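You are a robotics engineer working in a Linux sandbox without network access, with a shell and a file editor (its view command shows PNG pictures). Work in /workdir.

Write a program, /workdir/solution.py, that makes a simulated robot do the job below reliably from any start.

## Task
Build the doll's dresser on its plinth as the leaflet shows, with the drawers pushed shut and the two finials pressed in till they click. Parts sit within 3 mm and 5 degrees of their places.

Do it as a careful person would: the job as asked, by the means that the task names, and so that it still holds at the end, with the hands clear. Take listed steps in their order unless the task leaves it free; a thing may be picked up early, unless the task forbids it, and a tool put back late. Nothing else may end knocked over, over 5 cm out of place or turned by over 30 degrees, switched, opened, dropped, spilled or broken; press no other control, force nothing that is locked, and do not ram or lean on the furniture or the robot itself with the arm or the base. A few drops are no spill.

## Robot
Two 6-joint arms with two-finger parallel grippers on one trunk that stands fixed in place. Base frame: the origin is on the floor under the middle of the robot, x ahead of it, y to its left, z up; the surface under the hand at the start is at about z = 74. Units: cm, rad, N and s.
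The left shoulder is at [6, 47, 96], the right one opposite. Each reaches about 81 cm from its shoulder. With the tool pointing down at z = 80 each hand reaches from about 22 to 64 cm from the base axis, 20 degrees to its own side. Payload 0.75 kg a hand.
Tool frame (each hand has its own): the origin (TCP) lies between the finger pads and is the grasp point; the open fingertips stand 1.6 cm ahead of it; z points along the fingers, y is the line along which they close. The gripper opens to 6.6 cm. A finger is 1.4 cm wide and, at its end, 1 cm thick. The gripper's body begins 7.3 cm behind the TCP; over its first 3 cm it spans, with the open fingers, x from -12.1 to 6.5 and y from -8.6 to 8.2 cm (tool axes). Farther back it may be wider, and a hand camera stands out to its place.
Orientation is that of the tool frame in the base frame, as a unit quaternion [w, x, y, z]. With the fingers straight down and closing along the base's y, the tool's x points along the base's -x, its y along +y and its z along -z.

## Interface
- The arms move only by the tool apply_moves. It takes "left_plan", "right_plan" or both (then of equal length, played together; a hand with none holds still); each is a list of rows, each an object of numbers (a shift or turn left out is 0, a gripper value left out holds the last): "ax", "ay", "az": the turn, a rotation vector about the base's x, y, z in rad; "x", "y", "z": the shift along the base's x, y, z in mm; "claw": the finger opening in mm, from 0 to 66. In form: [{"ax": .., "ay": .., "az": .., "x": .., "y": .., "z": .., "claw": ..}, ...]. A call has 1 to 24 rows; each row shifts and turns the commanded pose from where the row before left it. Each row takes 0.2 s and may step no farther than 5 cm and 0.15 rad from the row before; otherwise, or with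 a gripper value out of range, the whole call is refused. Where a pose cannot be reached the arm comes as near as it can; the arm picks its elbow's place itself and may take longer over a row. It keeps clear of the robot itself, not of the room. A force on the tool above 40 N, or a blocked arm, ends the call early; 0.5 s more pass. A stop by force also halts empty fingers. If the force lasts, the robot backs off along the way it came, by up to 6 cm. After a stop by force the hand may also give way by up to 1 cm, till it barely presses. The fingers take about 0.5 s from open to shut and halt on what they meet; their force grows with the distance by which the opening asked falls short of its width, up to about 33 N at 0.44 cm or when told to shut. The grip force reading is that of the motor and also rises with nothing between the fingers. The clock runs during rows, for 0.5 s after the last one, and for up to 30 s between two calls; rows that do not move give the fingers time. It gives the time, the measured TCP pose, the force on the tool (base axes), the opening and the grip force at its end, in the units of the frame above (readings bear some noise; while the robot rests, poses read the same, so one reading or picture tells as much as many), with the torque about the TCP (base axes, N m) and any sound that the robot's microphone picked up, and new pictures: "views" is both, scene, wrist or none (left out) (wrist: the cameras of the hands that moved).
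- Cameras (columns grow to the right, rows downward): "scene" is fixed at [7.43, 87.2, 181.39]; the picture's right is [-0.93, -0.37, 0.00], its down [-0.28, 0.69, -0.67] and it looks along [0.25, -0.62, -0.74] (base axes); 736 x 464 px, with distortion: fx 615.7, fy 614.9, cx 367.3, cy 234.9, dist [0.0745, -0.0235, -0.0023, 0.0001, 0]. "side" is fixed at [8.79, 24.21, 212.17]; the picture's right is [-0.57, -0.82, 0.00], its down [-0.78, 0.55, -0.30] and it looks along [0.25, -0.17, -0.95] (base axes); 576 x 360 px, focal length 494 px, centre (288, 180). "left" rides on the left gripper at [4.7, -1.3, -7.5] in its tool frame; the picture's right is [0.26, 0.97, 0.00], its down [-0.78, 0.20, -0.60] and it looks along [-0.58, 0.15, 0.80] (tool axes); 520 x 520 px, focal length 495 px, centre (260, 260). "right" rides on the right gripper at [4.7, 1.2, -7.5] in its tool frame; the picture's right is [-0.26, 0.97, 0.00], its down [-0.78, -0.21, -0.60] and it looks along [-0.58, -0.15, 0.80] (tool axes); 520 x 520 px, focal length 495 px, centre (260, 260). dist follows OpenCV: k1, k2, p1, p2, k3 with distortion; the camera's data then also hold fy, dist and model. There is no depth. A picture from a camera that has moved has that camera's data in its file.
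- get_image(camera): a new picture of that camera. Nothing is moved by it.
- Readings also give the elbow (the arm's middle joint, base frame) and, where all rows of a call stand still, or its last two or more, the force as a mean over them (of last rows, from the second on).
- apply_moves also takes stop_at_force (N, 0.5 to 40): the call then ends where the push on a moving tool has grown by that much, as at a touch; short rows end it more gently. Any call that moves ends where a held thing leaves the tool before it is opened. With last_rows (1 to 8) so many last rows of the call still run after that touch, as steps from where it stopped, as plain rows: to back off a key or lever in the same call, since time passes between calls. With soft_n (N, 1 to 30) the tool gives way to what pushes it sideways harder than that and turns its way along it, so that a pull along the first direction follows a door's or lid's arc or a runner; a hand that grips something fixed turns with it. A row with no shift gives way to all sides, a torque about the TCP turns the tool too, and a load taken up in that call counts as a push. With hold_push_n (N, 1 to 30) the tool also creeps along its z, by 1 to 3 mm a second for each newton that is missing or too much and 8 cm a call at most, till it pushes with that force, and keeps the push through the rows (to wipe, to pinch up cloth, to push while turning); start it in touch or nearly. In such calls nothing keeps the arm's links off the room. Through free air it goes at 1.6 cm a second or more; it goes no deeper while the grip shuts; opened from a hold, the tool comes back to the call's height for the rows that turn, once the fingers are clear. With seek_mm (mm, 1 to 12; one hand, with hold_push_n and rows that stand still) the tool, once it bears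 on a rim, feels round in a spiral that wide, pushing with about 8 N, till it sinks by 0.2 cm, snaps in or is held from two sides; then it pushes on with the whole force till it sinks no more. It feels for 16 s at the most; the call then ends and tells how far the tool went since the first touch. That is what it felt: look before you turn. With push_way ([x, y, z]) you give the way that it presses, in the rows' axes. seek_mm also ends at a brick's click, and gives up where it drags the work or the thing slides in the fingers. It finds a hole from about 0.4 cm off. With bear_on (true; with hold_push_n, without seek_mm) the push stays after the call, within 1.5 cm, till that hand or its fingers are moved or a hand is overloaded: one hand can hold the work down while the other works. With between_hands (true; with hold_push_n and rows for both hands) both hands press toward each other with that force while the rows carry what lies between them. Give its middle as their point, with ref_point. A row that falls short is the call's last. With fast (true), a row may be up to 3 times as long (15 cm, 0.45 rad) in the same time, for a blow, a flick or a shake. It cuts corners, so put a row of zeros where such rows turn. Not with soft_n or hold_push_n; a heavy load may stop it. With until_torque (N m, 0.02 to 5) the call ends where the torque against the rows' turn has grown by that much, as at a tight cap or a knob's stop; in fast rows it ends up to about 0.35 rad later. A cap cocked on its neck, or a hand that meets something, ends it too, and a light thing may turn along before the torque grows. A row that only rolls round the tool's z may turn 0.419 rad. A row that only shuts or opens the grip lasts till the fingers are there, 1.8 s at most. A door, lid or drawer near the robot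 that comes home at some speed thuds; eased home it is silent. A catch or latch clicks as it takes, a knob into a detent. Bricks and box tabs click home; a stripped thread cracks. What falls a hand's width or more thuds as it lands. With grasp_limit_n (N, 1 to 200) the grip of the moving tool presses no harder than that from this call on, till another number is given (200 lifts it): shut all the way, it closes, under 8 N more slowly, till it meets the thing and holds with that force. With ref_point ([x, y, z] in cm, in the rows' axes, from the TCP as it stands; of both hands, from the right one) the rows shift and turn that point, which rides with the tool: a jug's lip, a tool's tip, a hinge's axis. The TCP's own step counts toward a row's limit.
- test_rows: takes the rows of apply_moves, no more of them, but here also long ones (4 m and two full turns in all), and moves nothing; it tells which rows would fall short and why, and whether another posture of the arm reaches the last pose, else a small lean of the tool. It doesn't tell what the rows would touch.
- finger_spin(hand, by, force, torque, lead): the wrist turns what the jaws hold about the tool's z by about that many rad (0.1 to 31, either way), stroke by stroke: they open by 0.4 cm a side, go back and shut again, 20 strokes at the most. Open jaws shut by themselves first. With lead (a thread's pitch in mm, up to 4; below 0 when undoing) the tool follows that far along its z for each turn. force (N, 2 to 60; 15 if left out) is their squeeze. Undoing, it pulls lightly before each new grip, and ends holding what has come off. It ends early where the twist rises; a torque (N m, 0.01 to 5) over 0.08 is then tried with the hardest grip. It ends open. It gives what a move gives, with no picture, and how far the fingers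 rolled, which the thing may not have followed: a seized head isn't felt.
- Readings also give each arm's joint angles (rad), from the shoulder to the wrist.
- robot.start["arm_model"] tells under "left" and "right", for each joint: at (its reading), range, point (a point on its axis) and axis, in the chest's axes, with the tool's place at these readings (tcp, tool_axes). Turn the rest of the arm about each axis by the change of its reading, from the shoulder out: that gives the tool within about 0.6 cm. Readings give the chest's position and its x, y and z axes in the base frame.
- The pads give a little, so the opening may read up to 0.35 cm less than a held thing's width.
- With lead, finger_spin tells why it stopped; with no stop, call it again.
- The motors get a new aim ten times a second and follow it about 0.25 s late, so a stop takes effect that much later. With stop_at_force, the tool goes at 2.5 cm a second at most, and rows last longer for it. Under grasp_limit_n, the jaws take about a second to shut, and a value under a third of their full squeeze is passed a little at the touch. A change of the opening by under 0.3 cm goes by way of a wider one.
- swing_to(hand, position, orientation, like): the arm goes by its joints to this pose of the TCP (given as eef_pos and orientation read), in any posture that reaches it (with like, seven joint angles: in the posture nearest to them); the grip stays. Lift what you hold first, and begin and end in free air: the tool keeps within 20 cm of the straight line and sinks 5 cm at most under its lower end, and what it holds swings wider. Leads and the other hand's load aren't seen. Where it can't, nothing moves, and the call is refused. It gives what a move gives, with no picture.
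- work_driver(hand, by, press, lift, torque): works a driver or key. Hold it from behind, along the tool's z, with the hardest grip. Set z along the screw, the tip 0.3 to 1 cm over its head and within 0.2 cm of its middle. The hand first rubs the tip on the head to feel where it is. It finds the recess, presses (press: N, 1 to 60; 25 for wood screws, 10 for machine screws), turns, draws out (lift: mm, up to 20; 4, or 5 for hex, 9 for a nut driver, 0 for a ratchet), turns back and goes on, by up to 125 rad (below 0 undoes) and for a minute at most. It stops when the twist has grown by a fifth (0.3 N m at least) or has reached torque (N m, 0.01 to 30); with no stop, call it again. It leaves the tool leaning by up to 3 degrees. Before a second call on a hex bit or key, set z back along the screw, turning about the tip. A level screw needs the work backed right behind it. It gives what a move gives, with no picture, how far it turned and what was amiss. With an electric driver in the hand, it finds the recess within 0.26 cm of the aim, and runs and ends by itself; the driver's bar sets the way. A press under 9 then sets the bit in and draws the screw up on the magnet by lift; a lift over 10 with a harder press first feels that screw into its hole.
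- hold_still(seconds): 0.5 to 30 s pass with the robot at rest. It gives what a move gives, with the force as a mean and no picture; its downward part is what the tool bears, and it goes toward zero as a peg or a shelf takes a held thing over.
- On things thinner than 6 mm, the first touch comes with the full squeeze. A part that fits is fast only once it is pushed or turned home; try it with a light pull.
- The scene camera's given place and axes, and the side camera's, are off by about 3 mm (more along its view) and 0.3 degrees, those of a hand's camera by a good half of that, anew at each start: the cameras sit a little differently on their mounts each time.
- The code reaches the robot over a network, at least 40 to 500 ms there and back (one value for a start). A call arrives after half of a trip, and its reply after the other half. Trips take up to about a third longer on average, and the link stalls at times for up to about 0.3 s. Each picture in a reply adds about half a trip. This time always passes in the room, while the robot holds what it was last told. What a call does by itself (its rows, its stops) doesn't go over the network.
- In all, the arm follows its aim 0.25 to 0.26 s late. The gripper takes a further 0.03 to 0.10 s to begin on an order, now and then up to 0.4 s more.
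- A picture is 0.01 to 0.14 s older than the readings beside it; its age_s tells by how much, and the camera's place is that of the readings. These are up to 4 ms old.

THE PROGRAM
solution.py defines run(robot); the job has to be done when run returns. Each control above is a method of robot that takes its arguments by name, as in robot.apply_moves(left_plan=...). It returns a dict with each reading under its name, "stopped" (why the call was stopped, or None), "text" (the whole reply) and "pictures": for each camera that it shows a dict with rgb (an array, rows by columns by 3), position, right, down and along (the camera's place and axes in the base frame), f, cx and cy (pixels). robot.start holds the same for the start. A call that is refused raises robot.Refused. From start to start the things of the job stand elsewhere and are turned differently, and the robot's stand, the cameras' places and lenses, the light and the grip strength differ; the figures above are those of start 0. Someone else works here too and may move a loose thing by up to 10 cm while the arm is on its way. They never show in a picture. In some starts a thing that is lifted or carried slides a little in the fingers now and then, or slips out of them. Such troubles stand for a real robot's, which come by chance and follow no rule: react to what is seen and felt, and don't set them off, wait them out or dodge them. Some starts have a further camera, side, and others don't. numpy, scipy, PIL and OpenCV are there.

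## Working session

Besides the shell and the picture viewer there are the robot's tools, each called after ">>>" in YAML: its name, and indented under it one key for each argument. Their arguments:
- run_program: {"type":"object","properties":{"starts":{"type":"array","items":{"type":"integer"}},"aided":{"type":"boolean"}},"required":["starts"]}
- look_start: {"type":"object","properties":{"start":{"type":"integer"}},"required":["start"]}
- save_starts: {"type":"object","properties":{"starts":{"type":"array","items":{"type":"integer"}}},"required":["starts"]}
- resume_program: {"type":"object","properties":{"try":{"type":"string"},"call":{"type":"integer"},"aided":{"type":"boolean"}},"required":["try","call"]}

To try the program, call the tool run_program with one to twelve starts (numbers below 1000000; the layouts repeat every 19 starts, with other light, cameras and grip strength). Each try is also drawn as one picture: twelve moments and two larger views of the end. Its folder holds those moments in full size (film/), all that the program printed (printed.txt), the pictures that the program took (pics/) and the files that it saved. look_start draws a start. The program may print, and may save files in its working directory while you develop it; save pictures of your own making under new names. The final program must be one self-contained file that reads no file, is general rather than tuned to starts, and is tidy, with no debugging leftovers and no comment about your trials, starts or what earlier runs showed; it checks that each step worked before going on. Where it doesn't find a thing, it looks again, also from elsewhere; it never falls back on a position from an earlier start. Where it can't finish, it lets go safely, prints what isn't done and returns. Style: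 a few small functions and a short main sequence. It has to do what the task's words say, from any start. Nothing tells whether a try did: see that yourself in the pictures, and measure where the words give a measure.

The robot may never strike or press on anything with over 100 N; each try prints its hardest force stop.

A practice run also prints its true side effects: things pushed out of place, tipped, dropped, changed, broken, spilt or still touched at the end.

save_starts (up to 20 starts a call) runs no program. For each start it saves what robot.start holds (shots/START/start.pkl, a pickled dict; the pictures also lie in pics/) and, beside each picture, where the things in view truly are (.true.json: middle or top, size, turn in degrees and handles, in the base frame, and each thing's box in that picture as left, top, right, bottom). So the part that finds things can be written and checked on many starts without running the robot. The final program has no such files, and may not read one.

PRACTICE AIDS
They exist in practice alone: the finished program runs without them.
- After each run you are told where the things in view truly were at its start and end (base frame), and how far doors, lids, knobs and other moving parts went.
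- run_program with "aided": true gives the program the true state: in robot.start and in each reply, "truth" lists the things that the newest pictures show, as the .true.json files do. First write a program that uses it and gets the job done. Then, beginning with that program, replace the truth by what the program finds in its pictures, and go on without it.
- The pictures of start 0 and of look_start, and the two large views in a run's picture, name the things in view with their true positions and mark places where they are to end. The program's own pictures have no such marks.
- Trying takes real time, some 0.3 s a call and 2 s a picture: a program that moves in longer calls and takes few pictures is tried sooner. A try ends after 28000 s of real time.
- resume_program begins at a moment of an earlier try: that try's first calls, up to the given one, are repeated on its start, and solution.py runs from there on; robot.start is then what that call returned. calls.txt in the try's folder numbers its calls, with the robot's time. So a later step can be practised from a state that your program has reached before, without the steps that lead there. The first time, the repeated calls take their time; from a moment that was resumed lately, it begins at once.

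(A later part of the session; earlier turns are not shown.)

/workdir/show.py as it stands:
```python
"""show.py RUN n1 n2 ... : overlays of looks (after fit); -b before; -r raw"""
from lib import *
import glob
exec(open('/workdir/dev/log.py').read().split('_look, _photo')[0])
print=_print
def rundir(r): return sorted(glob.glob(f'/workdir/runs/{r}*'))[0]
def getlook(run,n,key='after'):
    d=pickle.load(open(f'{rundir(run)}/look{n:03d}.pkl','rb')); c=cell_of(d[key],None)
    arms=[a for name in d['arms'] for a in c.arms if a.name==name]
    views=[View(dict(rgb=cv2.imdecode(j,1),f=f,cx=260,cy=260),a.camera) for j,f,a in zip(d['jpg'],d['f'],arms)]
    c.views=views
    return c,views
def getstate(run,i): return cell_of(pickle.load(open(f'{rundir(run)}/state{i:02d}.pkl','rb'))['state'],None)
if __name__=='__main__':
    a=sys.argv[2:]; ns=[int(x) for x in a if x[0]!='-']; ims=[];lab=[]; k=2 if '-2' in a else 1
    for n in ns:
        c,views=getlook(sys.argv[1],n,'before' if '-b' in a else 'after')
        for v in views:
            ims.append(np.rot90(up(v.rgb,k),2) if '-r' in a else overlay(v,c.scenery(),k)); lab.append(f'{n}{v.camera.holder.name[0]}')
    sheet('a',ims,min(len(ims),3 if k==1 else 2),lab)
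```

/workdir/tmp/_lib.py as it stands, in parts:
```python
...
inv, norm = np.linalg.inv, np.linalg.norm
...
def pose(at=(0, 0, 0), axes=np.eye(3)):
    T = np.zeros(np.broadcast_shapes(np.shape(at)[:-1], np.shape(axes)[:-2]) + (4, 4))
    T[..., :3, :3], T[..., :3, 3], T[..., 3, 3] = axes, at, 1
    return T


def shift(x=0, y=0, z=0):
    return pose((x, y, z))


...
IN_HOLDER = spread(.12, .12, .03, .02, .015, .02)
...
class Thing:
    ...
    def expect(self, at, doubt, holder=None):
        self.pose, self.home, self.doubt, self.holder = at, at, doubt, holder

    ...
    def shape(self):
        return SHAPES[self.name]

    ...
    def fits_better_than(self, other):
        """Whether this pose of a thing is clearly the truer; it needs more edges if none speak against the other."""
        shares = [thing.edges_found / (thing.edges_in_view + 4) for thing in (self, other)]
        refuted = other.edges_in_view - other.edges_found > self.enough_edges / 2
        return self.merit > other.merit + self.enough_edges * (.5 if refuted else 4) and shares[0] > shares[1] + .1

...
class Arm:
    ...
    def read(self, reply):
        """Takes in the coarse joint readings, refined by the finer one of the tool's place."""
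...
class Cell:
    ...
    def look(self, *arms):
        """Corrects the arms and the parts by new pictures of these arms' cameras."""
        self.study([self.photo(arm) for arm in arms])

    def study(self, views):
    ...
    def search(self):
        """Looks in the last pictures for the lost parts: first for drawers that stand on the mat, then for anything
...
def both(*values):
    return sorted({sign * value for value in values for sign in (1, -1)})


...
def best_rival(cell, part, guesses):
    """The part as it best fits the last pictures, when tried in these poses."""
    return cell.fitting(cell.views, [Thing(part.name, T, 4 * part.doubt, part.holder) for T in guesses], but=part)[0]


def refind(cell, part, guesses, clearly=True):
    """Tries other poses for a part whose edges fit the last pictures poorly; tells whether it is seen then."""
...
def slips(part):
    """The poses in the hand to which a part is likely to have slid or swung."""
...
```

```bash
cd /workdir; export OMP_NUM_THREADS=1 OPENBLAS_NUM_THREADS=1; cat > tmp/t120.py <<'E'
"""lengthwise check: false adoptions on plain looks, and recovery from injected slides"""
import sys,time,os,glob,re; sys.path.insert(0,'/workdir')
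from show import *
cv2.setNumThreads(1)
def lw(p): return np.eye(3)[(p.shape.high-p.shape.low).argmax()]
def ends(c,p):
    b=best_rival(c,p,[p.pose@shift(*far*lw(p)) for far in both(.5,1,1.6)])
    return b
rng=np.random.default_rng(1)
for run in sys.argv[2:]:
    lines=open(rundir(run)+'/log.txt').read().splitlines()
    for i,l in enumerate(lines[:-1]):
        m=re.search(r' look(\d+) ',l); k=re.search(r'\]\s+([a-z ]+) (\d+)/(\d+) (at|togo) ',lines[i+1])
        if not(m and k): continue
        n,name=int(m[1]),k[1]
        if name in ('finial',) or 'drawer'==name[-6:]: continue
        if sys.argv[1]!='all' and name not in ('plate shelf','drawer shelf') and rng.random()>.3: continue
        c,views=getlook(run,n)
        ps=[p for p in c.parts if p.name==name and p.goal is None and abs(p.edges_found-int(k[2]))<.6 and abs(p.edges_in_view-int(k[3]))<.6]
        if not ps or ps[0].doubt is not None and not (ps[0].holder or ps[0].lying or ps[0].doubt is IN_HOLDER): continue
        p=ps[0]; t=time.time(); b=ends(c,p); t=time.time()-t
        d=(inv(p.pose)@b.pose)[:3,3]@lw(p)
        txt=f"{run[-3:]}:{n} {name[:12]:12} {'held' if p.holder else 'lies'} {p.edges_found:.0f}/{p.edges_in_view:.0f} rival {b.edges_found:.0f}/{b.edges_in_view:.0f} d {d:+.2f} {'ADOPT' if b.clearly_seen and b.fits_better_than(p) else ''} {t:.1f}s"
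        good=p.pose; far=rng.choice((-1,1))*rng.uniform(.5,1.4)
        p.expect(good@shift(*far*lw(p)),p.doubt,p.holder); c.study(views)
        e0=(inv(good)@p.pose)[:3,3]@lw(p); s0=f'{p.edges_found:.0f}/{p.edges_in_view:.0f}'
        if p.holder: refind(c,p,slips(p))
        e1=(inv(good)@p.pose)[:3,3]@lw(p)
        b=ends(c,p); ad=b.clearly_seen and b.fits_better_than(p); e2=(inv(good)@b.pose)[:3,3]@lw(p)
        print(txt,f"| slid {far:+.1f} -> {e0:+.2f} {s0} refind {e1:+.2f} rival {e2:+.2f} {b.edges_found:.0f}/{b.edges_in_view:.0f} {'adopt' if ad else ''}",flush=True)
E
(timeout 280 python3 tmp/t120.py some 024_start95 024_start96 > tmp/o0.txt 2>&1 & timeout 280 python3 tmp/t120.py some 024_start111 024_start113 > tmp/o1.txt 2>&1; wait); cat tmp/o0.txt tmp/o1.txt | cut -c1-150
```

```text
t95:5 cupboard sid held 125/136 rival 126/137 d -0.00  1.1s | slid +0.8 -> +0.24 106/134 refind +0.24 rival +0.01 121/135 adopt
t95:10 cupboard sid held 106/146 rival 71/157 d +0.94  1.0s | slid +1.2 -> +1.04 68/153 refind +0.01 rival -0.51 62/138 
t95:18 drawer shelf lies 217/221 rival 114/181 d +1.22  0.5s | slid +0.9 -> +1.18 115/182 refind +1.18 rival -0.04 216/220 adopt
t95:19 drawer shelf held 236/254 rival 107/223 d +0.66  0.4s | slid -0.7 -> -0.55 117/262 refind -0.00 rival +1.24 102/198 
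t95:20 drawer shelf lies 240/240 rival 240/240 d +0.00  0.4s | slid +1.2 -> +1.24 150/224 refind +1.24 rival +0.00 240/241 adopt
t95:21 drawer shelf held 378/410 rival 228/401 d +0.13  1.0s | slid -0.8 -> -0.47 194/440 refind -0.00 rival +0.08 245/405 
t95:22 drawer shelf held 320/353 rival 194/322 d +1.23  1.0s | slid -1.4 -> -1.42 166/413 refind -1.42 rival +0.00 321/351 adopt
t95:23 drawer shelf held 187/221 rival 185/224 d -0.00  1.0s | slid -1.4 -> -1.22 121/229 refind -0.11 rival -0.00 178/210 adopt
t95:29 worktop      held 1213/1284 rival 712/1321 d +0.60  0.9s | slid +1.4 -> +1.41 680/1387 refind +1.41 rival -0.00 1214/1294 adopt
t95:31 worktop      held 1006/1148 rival 974/1103 d -0.00  1.1s | slid -1.1 -> -1.40 658/1182 refind -1.40 rival +0.01 981/1128 adopt
t95:35 back panel   held 241/254 rival 194/246 d +0.43  1.0s | slid +0.9 -> +0.90 147/187 refind +0.90 rival +0.01 236/249 adopt
t95:36 back panel   held 327/332 rival 327/332 d +0.00  1.0s | slid +1.1 -> +1.06 237/260 refind +1.06 rival +0.00 319/326 
t95:39 back panel   held 162/204 rival 129/184 d +1.60  1.0s | slid -1.0 -> -0.87 125/194 refind -0.87 rival +0.01 178/202 adopt
t95:71 rack side    held 134/159 rival 131/159 d +0.00  0.9s | slid +1.2 -> +1.21 70/168 refind -0.00 rival -0.06 126/160 
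t95:74 rack side    lies 85/101 rival 80/109 d +0.49  0.3s | slid +0.7 -> +0.67 57/111 refind +0.67 rival +0.17 84/99 adopt
t95:75 rack side    held 130/160 rival 86/165 d -0.41  0.9s | slid +1.3 -> +1.32 71/156 refind +0.00 rival -0.41 87/165 
t95:78 plate shelf  lies 231/232 rival 175/236 d -0.17  0.4s | slid -0.7 -> -0.60 159/243 refind -0.60 rival -0.05 230/231 adopt
t95:79 plate shelf  held 206/215 rival 145/212 d +0.21  0.4s | slid -0.5 -> -0.28 138/218 refind -0.28 rival +0.00 204/214 adopt
t95:80 plate shelf  held 363/367 rival 353/362 d +0.00  1.0s | slid +1.1 -> +1.22 241/332 refind +1.22 rival +0.00 359/365 adopt
t95:81 plate shelf  held 100/119 rival 108/130 d +0.00  1.0s | slid +1.3 -> +1.25 80/126 refind +1.25 rival +0.03 111/134 adopt
t95:82 plate shelf  held 122/142 rival 123/143 d -0.00  1.1s | slid +0.7 -> +0.66 82/114 refind +0.66 rival +0.02 124/143 adopt
t95:83 plate shelf  held 103/126 rival 98/120 d -0.00  1.1s | slid -1.1 -> -1.22 90/132 refind -1.22 rival -1.78 113/156 
t95:84 plate shelf  held 93/111 rival 89/106 d -0.02  1.1s | slid +1.4 -> +1.36 73/91 refind +1.36 rival -0.02 87/104 
t95:88 plate shelf  lies 224/225 rival 172/237 d +0.23  0.7s | slid +0.6 -> +0.62 133/221 refind +0.62 rival +0.01 220/222 adopt
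t95:89 plate shelf  held 185/221 rival 121/210 d -0.31  0.5s | slid -1.3 -> -1.30 88/176 refind -0.08 rival -0.32 124/211 
t95:90 plate shelf  held 347/374 rival 256/371 d -0.21  1.6s | slid -0.9 -> -1.00 225/354 refind -1.00 rival -0.00 339/369 adopt
t95:91 plate shelf  held 140/166 rival 114/157 d -0.28  1.8s | slid +0.5 -> +0.55 117/172 refind +0.55 rival -0.01 141/167 adopt
t95:92 plate shelf  held 130/140 rival 126/141 d +1.55  1.6s | slid +1.1 -> +1.21 114/128 refind +1.21 rival -0.01 143/153 
t95:93 plate shelf  held 137/142 rival 134/149 d +1.24  1.3s | slid -1.2 -> -1.21 109/123 refind -1.21 rival -0.01 137/142 
t95:99 cornice      held 286/328 rival 286/329 d +0.00  1.3s | slid +1.2 -> +1.35 183/330 refind -0.01 rival -0.01 289/335 
t95:100 cornice      held 300/331 rival 303/337 d +0.00  1.2s | slid +0.6 -> +0.00 296/332 refind +0.00 rival +0.00 304/339 
t96:5 cupboard sid held 99/117 rival 97/115 d -0.01  1.2s | slid +0.9 -> +0.50 78/120 refind +0.50 rival +0.03 102/122 adopt
t96:7 cupboard sid lies 83/95 rival 74/90 d -0.49  0.6s | slid +0.6 -> +0.59 71/94 refind +0.59 rival +0.07 80/92 adopt
t96:17 drawer shelf lies 208/213 rival 114/246 d -1.23  0.4s | slid -1.2 -> -1.24 115/251 refind -1.24 rival -0.00 208/215 adopt
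t96:18 drawer shelf held 190/198 rival 90/200 d +1.23  0.4s | slid -1.0 -> -1.01 63/226 refind -0.00 rival +1.22 73/183 
t96:19 drawer shelf held 415/435 rival 221/489 d +1.23  0.8s | slid -0.7 -> -0.65 184/430 refind +0.00 rival +1.22 224/486 
t96:20 drawer shelf held 385/408 rival 414/440 d -0.00  1.0s | slid +0.7 -> +0.51 179/441 refind -0.00 rival -0.00 412/432 
t96:21 drawer shelf held 328/368 rival 339/379 d -0.00  1.0s | slid +0.7 -> +0.61 154/364 refind -0.00 rival -0.12 238/375 
t96:22 drawer shelf held 152/199 rival 151/220 d -0.07  1.0s | slid -0.7 -> -0.53 120/232 refind -0.02 rival -0.09 145/224 
t96:28 worktop      held 614/664 rival 408/699 d -0.39  1.1s | slid -0.8 -> -0.78 385/777 refind -0.00 rival -0.39 422/712 
t96:69 rack side    lies 62/72 rival 59/74 d +0.49  0.3s | slid -0.8 -> -0.75 52/69 refind -0.75 rival -0.24 62/72 adopt
t96:81 plate shelf  lies 237/240 rival 171/240 d -0.22  0.4s | slid -0.6 -> -0.41 157/238 refind -0.41 rival -0.06 236/238 adopt
t96:82 plate shelf  held 169/188 rival 123/200 d -0.30  0.6s | slid -0.7 -> -0.48 107/203 refind +0.00 rival -0.30 121/198 
t96:83 plate shelf  held 325/349 rival 327/353 d +0.00  1.2s | slid -0.6 -> -0.22 285/349 refind -0.22 rival -0.03 322/342 adopt
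t96:84 plate shelf  held 315/341 rival 302/334 d -0.00  1.1s | slid +1.2 -> +1.22 202/287 refind +1.22 rival -0.00 313/337 adopt
t96:85 plate shelf  held 217/232 rival 115/220 d +0.29  0.4s | slid +0.8 -> +0.86 103/200 refind +0.01 rival -0.28 121/242 
t96:86 plate shelf  held 312/334 rival 220/339 d -0.22  1.0s | slid +1.0 -> +1.22 206/302 refind +1.22 rival -0.00 311/335 adopt
t96:87 plate shelf  held 150/177 rival 148/183 d +0.01  1.1s | slid +0.6 -> +0.62 108/186 refind +0.00 rival +0.01 141/186 
t96:88 plate shelf  held 130/167 rival 117/164 d -0.00  1.1s | slid -0.9 -> -0.82 92/158 refind -0.02 rival -0.01 113/161 
t96:89 plate shelf  held 112/140 rival 106/132 d -0.02  1.1s | slid +0.8 -> +0.75 90/122 refind +0.75 rival -0.01 111/138 
t96:93 plate shelf  lies 217/218 rival 160/219 d +0.27  0.6s | slid +0.6 -> +0.54 143/206 refind +0.54 rival +0.02 218/219 adopt
t96:94 plate shelf  held 193/194 rival 100/166 d -0.37  0.6s | slid +1.2 -> +1.19 118/225 refind +1.19 rival +0.01 197/198 adopt
t96:95 plate shelf  held 340/341 rival 231/307 d -1.23  1.3s | slid +0.9 -> +0.69 237/365 refind +0.69 rival +0.02 345/348 adopt
t96:96 plate shelf  held 146/181 rival 146/190 d +0.06  1.2s | slid -0.7 -> -0.65 133/197 refind -0.65 rival -0.00 153/189 adopt
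t96:97 plate shelf  held 181/186 rival 174/187 d +1.23  1.2s | slid -0.9 -> -0.83 150/176 refind -0.83 rival -0.00 183/185 adopt
t96:98 plate shelf  held 146/148 rival 146/164 d +1.62  1.2s | slid +1.4 -> +1.33 146/166 refind +1.33 rival -0.00 149/150 adopt
111:6 cupboard sid held 205/247 rival 103/260 d +0.19  1.1s | slid +0.8 -> +0.70 113/276 refind +0.01 rival -0.31 151/228 
111:11 cupboard sid held 113/129 rival 115/132 d -0.01  1.1s | slid +1.2 -> +1.03 46/128 refind -0.02 rival -0.02 114/131 
111:17 cupboard sid held 144/176 rival 92/179 d +0.49  0.9s | slid -0.7 -> -0.70 87/171 refind -0.03 rival -0.53 86/167 
111:18 cupboard sid held 118/144 rival 69/140 d -0.49  0.9s | slid -1.2 -> -1.12 61/136 refind -1.12 rival -0.00 119/145 adopt
111:20 drawer shelf lies 225/226 rival 113/173 d +1.23  0.4s | slid -1.4 -> -1.24 122/275 refind -1.24 rival -0.66 127/241 
111:21 drawer shelf held 277/279 rival 135/283 d -0.62  0.4s | slid -1.4 -> -1.24 116/297 refind -1.24 rival -0.62 135/280 
111:22 drawer shelf held 442/456 rival 211/421 d -0.61  0.7s | slid -1.0 -> -1.23 210/441 refind -0.00 rival -0.61 212/429 
111:23 drawer shelf held 252/260 rival 105/204 d -1.23  0.4s | slid +0.7 -> +0.65 118/286 refind -0.00 rival -1.23 107/205 
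111:24 drawer shelf held 437/444 rival 199/448 d +0.52  0.8s | slid +1.4 -> +1.23 175/437 refind -0.00 rival +0.53 198/449 
111:25 drawer shelf held 201/208 rival 84/160 d +0.22  0.4s | slid -1.0 -> -1.22 99/241 refind +0.01 rival +1.22 81/152 
111:26 drawer shelf held 331/334 rival 174/312 d +1.24  0.8s | slid -1.1 -> -1.23 172/420 refind +0.01 rival +1.24 174/308 
111:27 drawer shelf held 332/349 rival 184/303 d +0.65  1.1s | slid -1.2 -> -1.23 199/439 refind -1.23 rival +0.00 328/347 adopt
111:28 drawer shelf held 290/314 rival 179/266 d +0.65  1.1s | slid -1.3 -> -1.23 184/395 refind -1.23 rival -0.00 295/317 adopt
111:29 drawer shelf held 134/147 rival 129/153 d -0.77  1.1s | slid +0.5 -> +0.43 100/135 refind +0.43 rival +0.01 145/159 adopt
111:35 worktop      held 757/781 rival 534/770 d +0.34  1.0s | slid -1.3 -> -1.42 471/941 refind -0.26 rival +0.00 750/775 adopt
111:42 back panel   held 146/150 rival 127/136 d +1.60  1.1s | slid +1.2 -> +1.24 121/131 refind +1.24 rival +2.83 144/155 
111:74 rack side    lies 39/47 rival 38/48 d +0.50  0.4s | slid +0.7 -> +0.67 39/49 refind +0.67 rival +0.17 39/48 
111:75 rack side    held 13/29 rival 21/27 d -0.81 ADOPT 0.3s | slid +1.3 -> +1.11 16/32 refind +1.11 rival +0.04 22/29 adopt
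111:80 rack side    lies 66/78 rival 63/80 d +0.49  0.3s | slid +1.1 -> +1.14 49/82 refind +1.14 rival +0.13 66/77 adopt
111:82 rack side    held 85/98 rival 89/98 d +0.01  1.4s | slid +0.7 -> +0.59 52/92 refind -0.03 rival -0.02 89/96 
111:85 plate shelf  lies 230/230 rival 176/232 d -0.15  0.5s | slid +0.6 -> +0.54 134/222 refind +0.54 rival +0.02 229/229 adopt
111:86 plate shelf  held 86/206 rival 52/177 d +1.35  0.7s | slid +0.9 -> +0.97 44/170 refind +0.60 rival -0.37 169/172 adopt
111:87 plate shelf  held 248/255 rival 156/219 d +1.22  1.4s | slid -0.9 -> -0.66 154/293 refind +0.00 rival +1.22 155/216 
111:88 plate shelf  held 144/144 rival 93/129 d +0.50  0.6s | slid +1.0 -> +0.99 81/112 refind +0.99 rival +0.00 143/148 adopt
111:89 plate shelf  held 302/303 rival 240/334 d -1.21  1.2s | slid +1.1 -> +1.22 195/261 refind +1.22 rival -0.00 304/305 adopt
111:90 plate shelf  held 128/173 rival 125/176 d +0.00  1.1s | slid -1.3 -> -1.27 107/181 refind -1.95 rival +0.04 150/177 adopt
111:91 plate shelf  held 136/159 rival 136/157 d +0.01  1.1s | slid +1.3 -> +1.26 94/135 refind +1.26 rival -0.65 134/175 
111:92 plate shelf  held 116/129 rival 126/153 d -0.71  1.1s | slid +1.1 -> +1.11 86/105 refind +1.11 rival -0.02 122/137 
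111:96 plate shelf  lies 213/214 rival 161/219 d +0.22  0.5s | slid -1.2 -> -1.22 120/197 refind -1.22 rival -0.00 215/215 adopt
111:97 plate shelf  held 219/220 rival 143/203 d +0.54  0.5s | slid -0.7 -> -0.52 118/196 refind -0.01 rival +0.54 145/201 
111:98 plate shelf  held 350/351 rival 269/351 d +0.61  1.2s | slid +0.6 -> +0.61 272/351 refind +0.61 rival +0.00 358/358 adopt
111:99 plate shelf  held 160/186 rival 147/185 d +1.02  1.1s | slid +1.2 -> +1.23 114/162 refind +1.23 rival +0.67 128/164 
111:100 plate shelf  held 182/186 rival 173/176 d +1.10  1.1s | slid -0.8 -> -0.82 170/190 refind -0.82 rival -0.00 185/187 
111:101 plate shelf  held 166/167 rival 168/170 d +1.23  1.1s | slid -0.8 -> -0.67 157/165 refind -0.67 rival -0.02 169/170 
111:106 cornice      held 340/356 rival 155/276 d -1.42  1.2s | slid +0.5 -> +0.35 162/354 refind +0.03 rival -1.41 158/248 
111:107 cornice      held 487/502 rival 291/512 d +0.33  1.2s | slid -0.9 -> -1.02 251/423 refind -0.00 rival +0.33 292/509 
111:108 cornice      held 485/501 rival 307/507 d -0.44  1.2s | slid -0.8 -> -0.58 257/426 refind -0.00 rival -0.44 300/501 
113:11 cupboard sid held 127/147 rival 127/146 d -0.02  1.0s | slid +1.4 -> +1.28 59/153 refind +0.07 rival +0.02 128/147 adopt
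113:13 cupboard sid lies 77/89 rival 61/95 d +0.49  0.5s | slid -0.7 -> -0.73 46/79 refind -0.73 rival -0.22 67/84 adopt
113:17 drawer shelf lies 203/212 rival 114/252 d -1.23  0.4s | slid -0.8 -> -0.84 67/237 refind -0.84 rival -0.00 201/212 adopt
113:18 drawer shelf held 165/173 rival 99/215 d +1.23  0.4s | slid -1.1 -> -1.23 89/247 refind -0.00 rival +0.61 73/164 
113:19 drawer shelf held 340/355 rival 224/398 d -0.07  0.9s | slid -0.9 -> -0.67 172/447 refind -0.01 rival -0.12 198/395 
113:20 drawer shelf held 348/378 rival 195/337 d +0.53  1.2s | slid -1.3 -> -1.24 206/465 refind -1.24 rival +0.01 349/376 adopt
113:21 drawer shelf held 308/329 rival 205/309 d +0.26  1.2s | slid +1.2 -> +1.20 148/297 refind +0.00 rival +0.00 278/316 
113:22 drawer shelf held 155/168 rival 152/166 d -0.00  1.2s | slid +0.9 -> +0.71 120/154 refind +0.71 rival +0.01 148/165 adopt
113:28 worktop      held 478/497 rival 254/556 d -0.49  0.5s | slid -0.7 -> -0.63 241/544 refind -0.00 rival -0.32 244/493 
113:29 worktop      held 467/503 rival 209/479 d +0.55  0.5s | slid -0.8 -> -0.75 206/532 refind -0.00 rival -0.50 220/504 
113:39 back panel   held 196/196 rival 135/175 d +1.56  1.1s | slid -0.9 -> -0.83 120/202 refind -0.01 rival +0.98 133/172 
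113:40 back panel   held 151/151 rival 146/147 d +0.49  1.1s | slid -1.0 -> -0.87 132/166 refind -0.87 rival +0.72 151/153 adopt
113:42 back panel   held 129/130 rival 86/123 d +0.77  1.0s | slid -1.2 -> -1.10 65/149 refind -1.10 rival +0.02 124/130 adopt
113:77 rack side    lies 97/112 rival 90/117 d +0.46  0.4s | slid -0.9 -> -0.86 53/113 refind -0.86 rival +0.12 97/113 adopt
113:78 rack side    held 126/165 rival 79/165 d -0.36  1.1s | slid +1.3 -> +1.09 71/169 refind +1.09 rival +0.03 128/161 adopt
113:79 rack side    held 128/160 rival 80/155 d -0.41  1.1s | slid +0.7 -> +0.64 75/162 refind +0.64 rival +0.01 124/159 adopt
113:81 rack side    lies 86/96 rival 72/105 d +0.49  0.3s | slid +1.3 -> +1.26 46/121 refind +1.26 rival +0.25 90/97 adopt
113:87 plate shelf  lies 236/236 rival 158/205 d -1.23  0.4s | slid +0.9 -> +0.93 120/220 refind +0.93 rival -0.04 234/234 adopt
113:88 plate shelf  held 242/251 rival 238/246 d +0.00  0.5s | slid -1.3 -> -1.23 141/253 refind -1.23 rival +0.00 243/250 adopt
```

```bash
cd /workdir && wc -l src/*.py && cat src/a_math.py src/b_shapes.py
```

```text
    71 src/a_math.py
   227 src/b_shapes.py
   101 src/c_things.py
   212 src/d_arm.py
   244 src/e_vision.py
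   274 src/f_cell.py
   192 src/g_room.py
   235 src/h_plan.py
   436 src/i_skills.py
   186 src/j_main.py
  2178 total
"""Builds the doll's dresser. Units: cm, rad, N. Poses are 4 x 4 matrices in the kit's frame:
origin on the mat under the plinth, x towards the dresser's back, y to the left, z up."""
import collections
import contextlib
import functools
import itertools
import re

import cv2
import numpy as np
from scipy.linalg import block_diag
from scipy.sparse.csgraph import dijkstra
from scipy.spatial.transform import Rotation

inv, norm = np.linalg.inv, np.linalg.norm
X, Y, Z = np.eye(3)
dice = np.random.default_rng(0)


class Mishap(Exception):
    """A step went otherwise than planned; it is begun again from what the cameras show."""


# ---------------------------------------------------------------- poses

def pose(at=(0, 0, 0), axes=np.eye(3)):
    T = np.zeros(np.broadcast_shapes(np.shape(at)[:-1], np.shape(axes)[:-2]) + (4, 4))
    T[..., :3, :3], T[..., :3, 3], T[..., 3, 3] = axes, at, 1
    return T


def shift(x=0, y=0, z=0):
    return pose((x, y, z))


def rotation(axis, angle):
    cross, angle = np.cross(np.eye(3), axis), np.asarray(angle)[..., None, None]
    return np.eye(3) + np.sin(angle) * cross + (1 - np.cos(angle)) * (cross @ cross)


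def turn(axis, degrees):
    return pose(axes=rotation(axis, np.radians(degrees)))


def moved(T, step):
    """T shifted by step[:3] and turned about its own origin by the rotation vector step[3:]."""
    return pose(T[..., :3, 3] + step[..., :3], Rotation.from_rotvec(step[..., 3:]).as_matrix() @ T[..., :3, :3])


def step_to(A, B):
    """The step for which moved(A, step) is B."""
    return np.r_[B[:3, 3] - A[:3, 3], Rotation.from_matrix(B[:3, :3] @ A[:3, :3].T).as_rotvec()]


def place(T, points):
    return np.asarray(points) @ np.swapaxes(T[..., :3, :3], -1, -2) + (T[:, None, :3, 3] if T.ndim > 2 else T[:3, 3])


def unit(v):
    return v / np.maximum(norm(v, axis=-1, keepdims=True), 1e-9)


def spread(*sigmas):
    return np.diag(np.square(sigmas, dtype=float))


def lots(weights, count):
    """So many random indices, each about as often as its weight asks for."""
    sums = np.cumsum(weights, dtype=float)
    return np.searchsorted(sums, (np.arange(count) + dice.random(count)) / count * sums[-1])



# ---------------------------------------------------------------- shapes

WOOD, WHITE, BROWN, GREEN, TEAL, RED, BLUE, GOLD, BLACK, PALE = np.array([
    (240, 205, 155), (250, 245, 230), (115, 75, 52), (72, 112, 80), (85, 150, 140),
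    (175, 56, 48), (66, 100, 180), (235, 180, 30), (40, 38, 40), (215, 205, 200)], float)
POSTS = (-6.2, 0, 6.2)


def rectangle(x, y, half_x, half_y):
    return [(x + a * half_x, y + b * half_y) for a, b in ((-1, -1), (1, -1), (1, 1), (-1, 1))]


def circle(x, y, radius):
    return [(x + radius * np.cos(a), y + radius * np.sin(a)) for a in np.arange(12) * np.pi / 6]


def bevelled(corners):
    """An outline in which each corner given as (x, y, bevel) is cut off."""
    xy = np.array([c[:2] for c in corners], float)
    outline = []
    for corner, here, before, after in zip(corners, xy, np.roll(xy, 1, 0), np.roll(xy, -1, 0)):
        outline += [here + corner[2] * unit(p - here) for p in (before, after)] if len(corner) > 2 else [here]
    return outline


def ring(outline, z):
    return np.c_[np.array(outline, float), np.full(len(outline), z)]


def band(low, high, colour):
    """The faces between two rings. A face is (its rings, its colour)."""
    return [([np.array([low[i - 1], low[i], high[i], high[i - 1]])], colour) for i in range(len(low))]


def board(corners, z0, z1, colour=WOOD, top=None, bottom=None, holes=()):
    """The faces of an outline raised from z0 to z1. A hole is (outline, upper bevel, lower bevel)."""
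    outline = bevelled(corners)
    faces = band(ring(outline, z0), ring(outline, z1), colour)
    upper, lower = [ring(outline, z1)], [ring(outline, z0)[::-1]]
    for hole, above, below in holes:
        hole = np.array(hole)[::-1]
        rings = [ring(hole + wider * np.sign(hole - hole.mean(0)), z)
                 for wider, z in ((below, z0), (0, z0 + below), (0, z1 - above), (above, z1))]
        for low, high, shade in zip(rings, rings[1:], (.8, .55, .8)):
            faces += band(low, high, colour * shade) if high[0, 2] > low[0, 2] else []
        upper.append(rings[-1])
        lower.append(rings[0][::-1])
    return faces + [(upper, colour if top is None else top), (lower, colour if bottom is None else bottom)]


def turned_on_lathe(profile, colour):
    rings = [ring(circle(0, 0, radius), z) for z, radius in profile]
    faces = [face for low, high in zip(rings, rings[1:]) for face in band(low, high, colour)]
    return faces + [([rings[0][::-1]], colour), ([rings[-1]], colour)]


def placed_faces(T, faces):
    return [([place(T, r) for r in rings], colour) for rings, colour in faces]


def box_faces(box, colour, top=None):
    x0, x1, y0, y1, z0, z1 = box
    return board([(x0, y0), (x1, y0), (x1, y1), (x0, y1)], z0, z1, colour, top)


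def centred(x, y, half_x, half_y, z0, z1):
    return x - half_x, x + half_x, y - half_y, y + half_y, z0, z1


def skin(box, spacing):
    """Points all over the surface of a box (x0, x1, y0, y1, z0, z1)."""
    low, high = np.reshape(box, (3, 2)).T
    steps = [np.linspace(a, b, int(np.ceil((b - a) / spacing)) + 1) for a, b in zip(low, high)]
    points = np.array(list(itertools.product(*steps)))
    return points[(np.isclose(points, low) | np.isclose(points, high)).any(1)]


class Shape:
    """Flat coloured faces for the cameras, and boxes for the planner.
    On a round shape, the faces of one colour form one patch with no edges in it."""

    def __init__(self, faces, boxes=(), is_round=False):
        self.rings, self.is_round = [rings for rings, _ in faces], is_round
        self.colours = np.array([colour for _, colour in faces])
        self.patches = (self.colours == self.colours[:, None]).all(2).argmax(1) if is_round else np.arange(len(faces))
        self.areas = np.array([np.cross(r[0], np.roll(r[0], -1, 0)).sum(0) / 2 for r in self.rings])
        self.normals = unit(self.areas)
        self.anchors = np.array([r[0][0] for r in self.rings])
        self.starts = np.vstack([r for rings in self.rings for r in rings])
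        self.ends = np.vstack([np.roll(r, -1, 0) for rings in self.rings for r in rings])
        self.face_of = np.concatenate([np.full(len(r), i) for i, rings in enumerate(self.rings) for r in rings])
        self.low, self.high = self.starts.min(0), self.starts.max(0)
        self.boxes = np.reshape(boxes, (-1, 3, 2)).astype(float)

    def points(self):
        return np.vstack([skin(box, 1) for box in self.boxes])

    @property
    def flips(self):
        """No turn, and the half turns that leave the outer measures as they are."""
        middle = shift(*(self.low + self.high) / 2)
        return middle @ np.array([np.eye(4), *[turn(axis, 180) for axis in (X, Y, Z)]]) @ inv(middle)

    def on_faces(self, count):
        """Random points on the faces, the normal of each times the area that it stands for, and its colour."""
        sizes = norm(self.areas, axis=1)
        faces = lots(sizes, count)
        points = np.array([dice.uniform(self.rings[i][0].min(0), self.rings[i][0].max(0)) for i in faces])
        solid = (abs(points[:, None] - self.boxes.mean(2)) < np.ptp(self.boxes, axis=2) / 2 + .2).all(2).any(1)
        return points[solid], self.normals[faces[solid]] * sizes.sum() / count, self.colours[faces[solid]]

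    def on_edges(self, count):
        """Random points on the edges, the normal of each one's face, and the stretch of edge that it stands for."""
        sides = (self.ends - self.starts) * (not self.is_round)
        edges = lots(norm(sides, axis=1), count)
        points = self.starts[edges] + dice.random((count, 1)) * sides[edges]
        return points, self.normals[self.face_of[edges]], unit(sides[edges]) * norm(sides, axis=1).sum() / count


def block_shape(colour, *boxes):
    return Shape([face for box in boxes for face in box_faces(box, colour)], boxes)


def notch(at, mouth, half=.33):
    return [(mouth, at + half, .15), (0, at + half), (0, at - half), (mouth, at - half, .15)]


def upright_shape(depth, height, foot, head, notches):
    """A side: half its depth and height, the spans of its two tenons, the heights of its notches."""
    tip = height + .9
    corners = [(-depth, -height), (foot[0], -height), (foot[0], -tip, .15), (foot[1], -tip, .15),
               (foot[1], -height), (depth, -height), (depth, height), (head[1], height), (head[1], tip, .15),
               (head[0], tip, .15), (head[0], height), (-depth, height)]
    corners += [corner for at in notches for corner in notch(at, -depth, .34)]
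    boxes = [centred(0, 0, depth, .3, -height, height), (*foot, -.3, .3, -tip, 0), (*head, -.3, .3, 0, tip)]
    return Shape(placed_faces(turn(X, 90), board(corners, -.3, .3)), boxes)


def shelf_shape(depth, notches):
    corners = [(-depth, -7.1), (depth, -7.1)] + [c for at in notches for c in notch(at, depth)[::-1]]
    return Shape(board(corners + [(depth, 7.1), (-depth, 7.1)], -.28, .28), [centred(0, 0, depth, 7.1, -.28, .28)])


def slab_shape(depth, length, height, top, holes):
    return Shape(board(rectangle(0, 0, depth, length), -height, height, top=top, holes=holes),
                 [centred(0, 0, depth, length, -height, height)])


def drawer_shape(colour):
    front, floor = centred(-1.4, 0, .2, 2.75, -1.53, 1.53), centred(.7, 0, 1.9, 2.45, -1.53, -1.23)
    outline = [(-1.2, -2.75), (2.9, -2.75, .2), (2.9, 2.75, .2), (-1.2, 2.75)]
    walls = board(outline + [(-1.2, 2.45), (2.6, 2.45), (2.6, -2.45), (-1.2, -2.45)], -1.53, 1.53)
    knob = turned_on_lathe([(-2.85, .45), (-2.8, .56), (-2.68, .64), (-2.3, .64), (-2.18, .5), (-2.18, .3), (-1.6, .3)], WOOD)
    boxes = [front, floor, (2.6, 2.9, -2.75, 2.75, -1.53, 1.53), centred(-2.25, 0, .65, .65, -.65, .65)]
    boxes += [centred(.85, y, 2.05, .15, -1.53, 1.53) for y in (-2.6, 2.6)]
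    return Shape(box_faces(front, colour) + walls + box_faces(floor, .7 * WOOD) + placed_faces(turn(Y, 90), knob),
                 boxes)


def panel_shape():
    corners = [(*corner, .15) for corner in rectangle(0, 0, 8.5, 5.5)]
    return Shape(placed_faces(turn(Y, 90), board(corners, -.25, .25, top=TEAL, bottom=TEAL)),
                 [centred(0, 0, .25, 5.5, -8.5, 8.5)])


def finial_shape():
    head = turned_on_lathe([(-.76, .7), (-.52, .7), (-.37, .44), (.04, .7), (.91, .7), (1.6, .15)], GOLD)
    return Shape(head + turned_on_lathe([(-1.6, .17), (-1.4, .3), (-.76, .3)], WOOD),
                 [centred(0, 0, .6, .6, -.76, 1.5), centred(0, 0, .28, .28, -1.6, 0)], is_round=True)


def mat_shape():
    """The mat with the tray and the holders that are fixed to it."""
    mat = (-21, 9, -34, 34, -1.8, 0)
    holders = [centred(0, 0, 3.73, 7.92, 0, .78), centred(6.8, 25.5, .87, 6.13, 0, 2.18)]
    holders += [centred(-16.5, y, 1.95, .95, 0, 1.1) for y in (12.5, 17.2, 21.9)]
    holders += [centred(-16.6, y, 1.35, .95, 0, 1.1) for y in (27, 31.5)]
    holders += [centred(x, -30.8, .95, .95, 0, 1.1) for x in (.5, 6)]
    holders += [centred(x, y + side, depth, .4, 0, .8) for x, y, depth, apart in (
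        (-17.55, -18.2, 1.05, 3.2), (-11, -18.2, 1.5, 5.45), (-3.2, -18.2, 1.8, 3.2), (5.25, -18.2, 2.35, 3.2),
        (.85, 21.5, 1.05, 3.2)) for side in (-apart, apart)]
    return Shape(box_faces(mat, .7 * WOOD, GREEN) + [f for box in holders for f in box_faces(box, BROWN)],
                 [mat] + holders)


def finger_ring(z):
    """The corners of a finger's section at z in the tool's frame; y counts from where it touches a held thing."""
    x0, x1, y0, y1 = [np.interp(z, (-7.3, -4.8, -3.6, 1.64), column) for column in (
        (-2.3, -3, -2.05, -.16), (1.9, 2.6, 1.82, .835), (.55, .55, .52, 0), (2.9, 2.9, 2.68, .207))]
    return ring([(x0, y0), (x1, y0), (x1, y1), (x0, y1)], z)


def finger_shape(side, *heights):
    rings = [(finger_ring(z) * (1, side, 1))[::side] for z in heights]
    faces = [face for low, high in zip(rings, rings[1:]) for face in band(low, high, BLACK)]
    return Shape(faces + [([rings[-1]], BLACK)])


GROOVE = rectangle(2.235, 0, .28, 5.53)
SHAPES = {
    "mat": mat_shape(),
    "plinth": slab_shape(2.9, 7.1, .7, WOOD, [(rectangle(-.5, y, 1.32, .32), .11, 0) for y in POSTS]
                         + [(GROOVE, .11, 0)]),
    "cupboard side": upright_shape(2.25, 3.5, (-1.45, 1.15), (-1.75, -.35), [.025]),
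    "drawer shelf": shelf_shape(2.25, POSTS),
    "worktop": slab_shape(2.9, 7.3, .5, WHITE, [(rectangle(-1.4, y, .72, .32), 0, .11) for y in POSTS]
                          + [(rectangle(.8, y, .72, .32), .11, 0) for y in POSTS[::2]] + [(GROOVE, .11, 0)]),
    "back panel": panel_shape(),
    "red drawer": drawer_shape(RED),
    "blue drawer": drawer_shape(BLUE),
    "rack side": upright_shape(1.2, 4, (-.7, .7), (-.5, .5), [1.55, -1.25]),
    "plate shelf": shelf_shape(1.2, POSTS[::2]),
    "cornice": slab_shape(1.85, 7.3, .5, WHITE, [(rectangle(0, y, .52, .32), 0, .11) for y in POSTS[::2]]
                          + [(circle(0, y, .32), 0, 0) for y in (-4, 4)]),
    "finial": finial_shape(),
    "table": block_shape(PALE, (-24, 40, -55, 55, -8, -1.8)),
    "leaflet": block_shape(PALE, (0, 30, -37, 17, 0, 40)),
    "platform": block_shape(BLACK, (-30, 19, -65, 65, 60, 83.5)),
    "hand": block_shape(BLACK, (-3.1, 3, -7.8, 7.8, -9.8, -7.3), (-11.7, 2, -3, 3, -13.5, -9.1),
                        (-3.5, 3.5, -3.5, 3.5, -23, -13), (4.5, 6.1, -2.2, 2.2, -9, -7.7)),
    **{("fingertip", side): finger_shape(side, -1.5, 1.64) for side in (-1, 1)},
    **{("finger", side): finger_shape(side, -7.3, -4.8, -3.6, -1.5) for side in (-1, 1)},
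}
```

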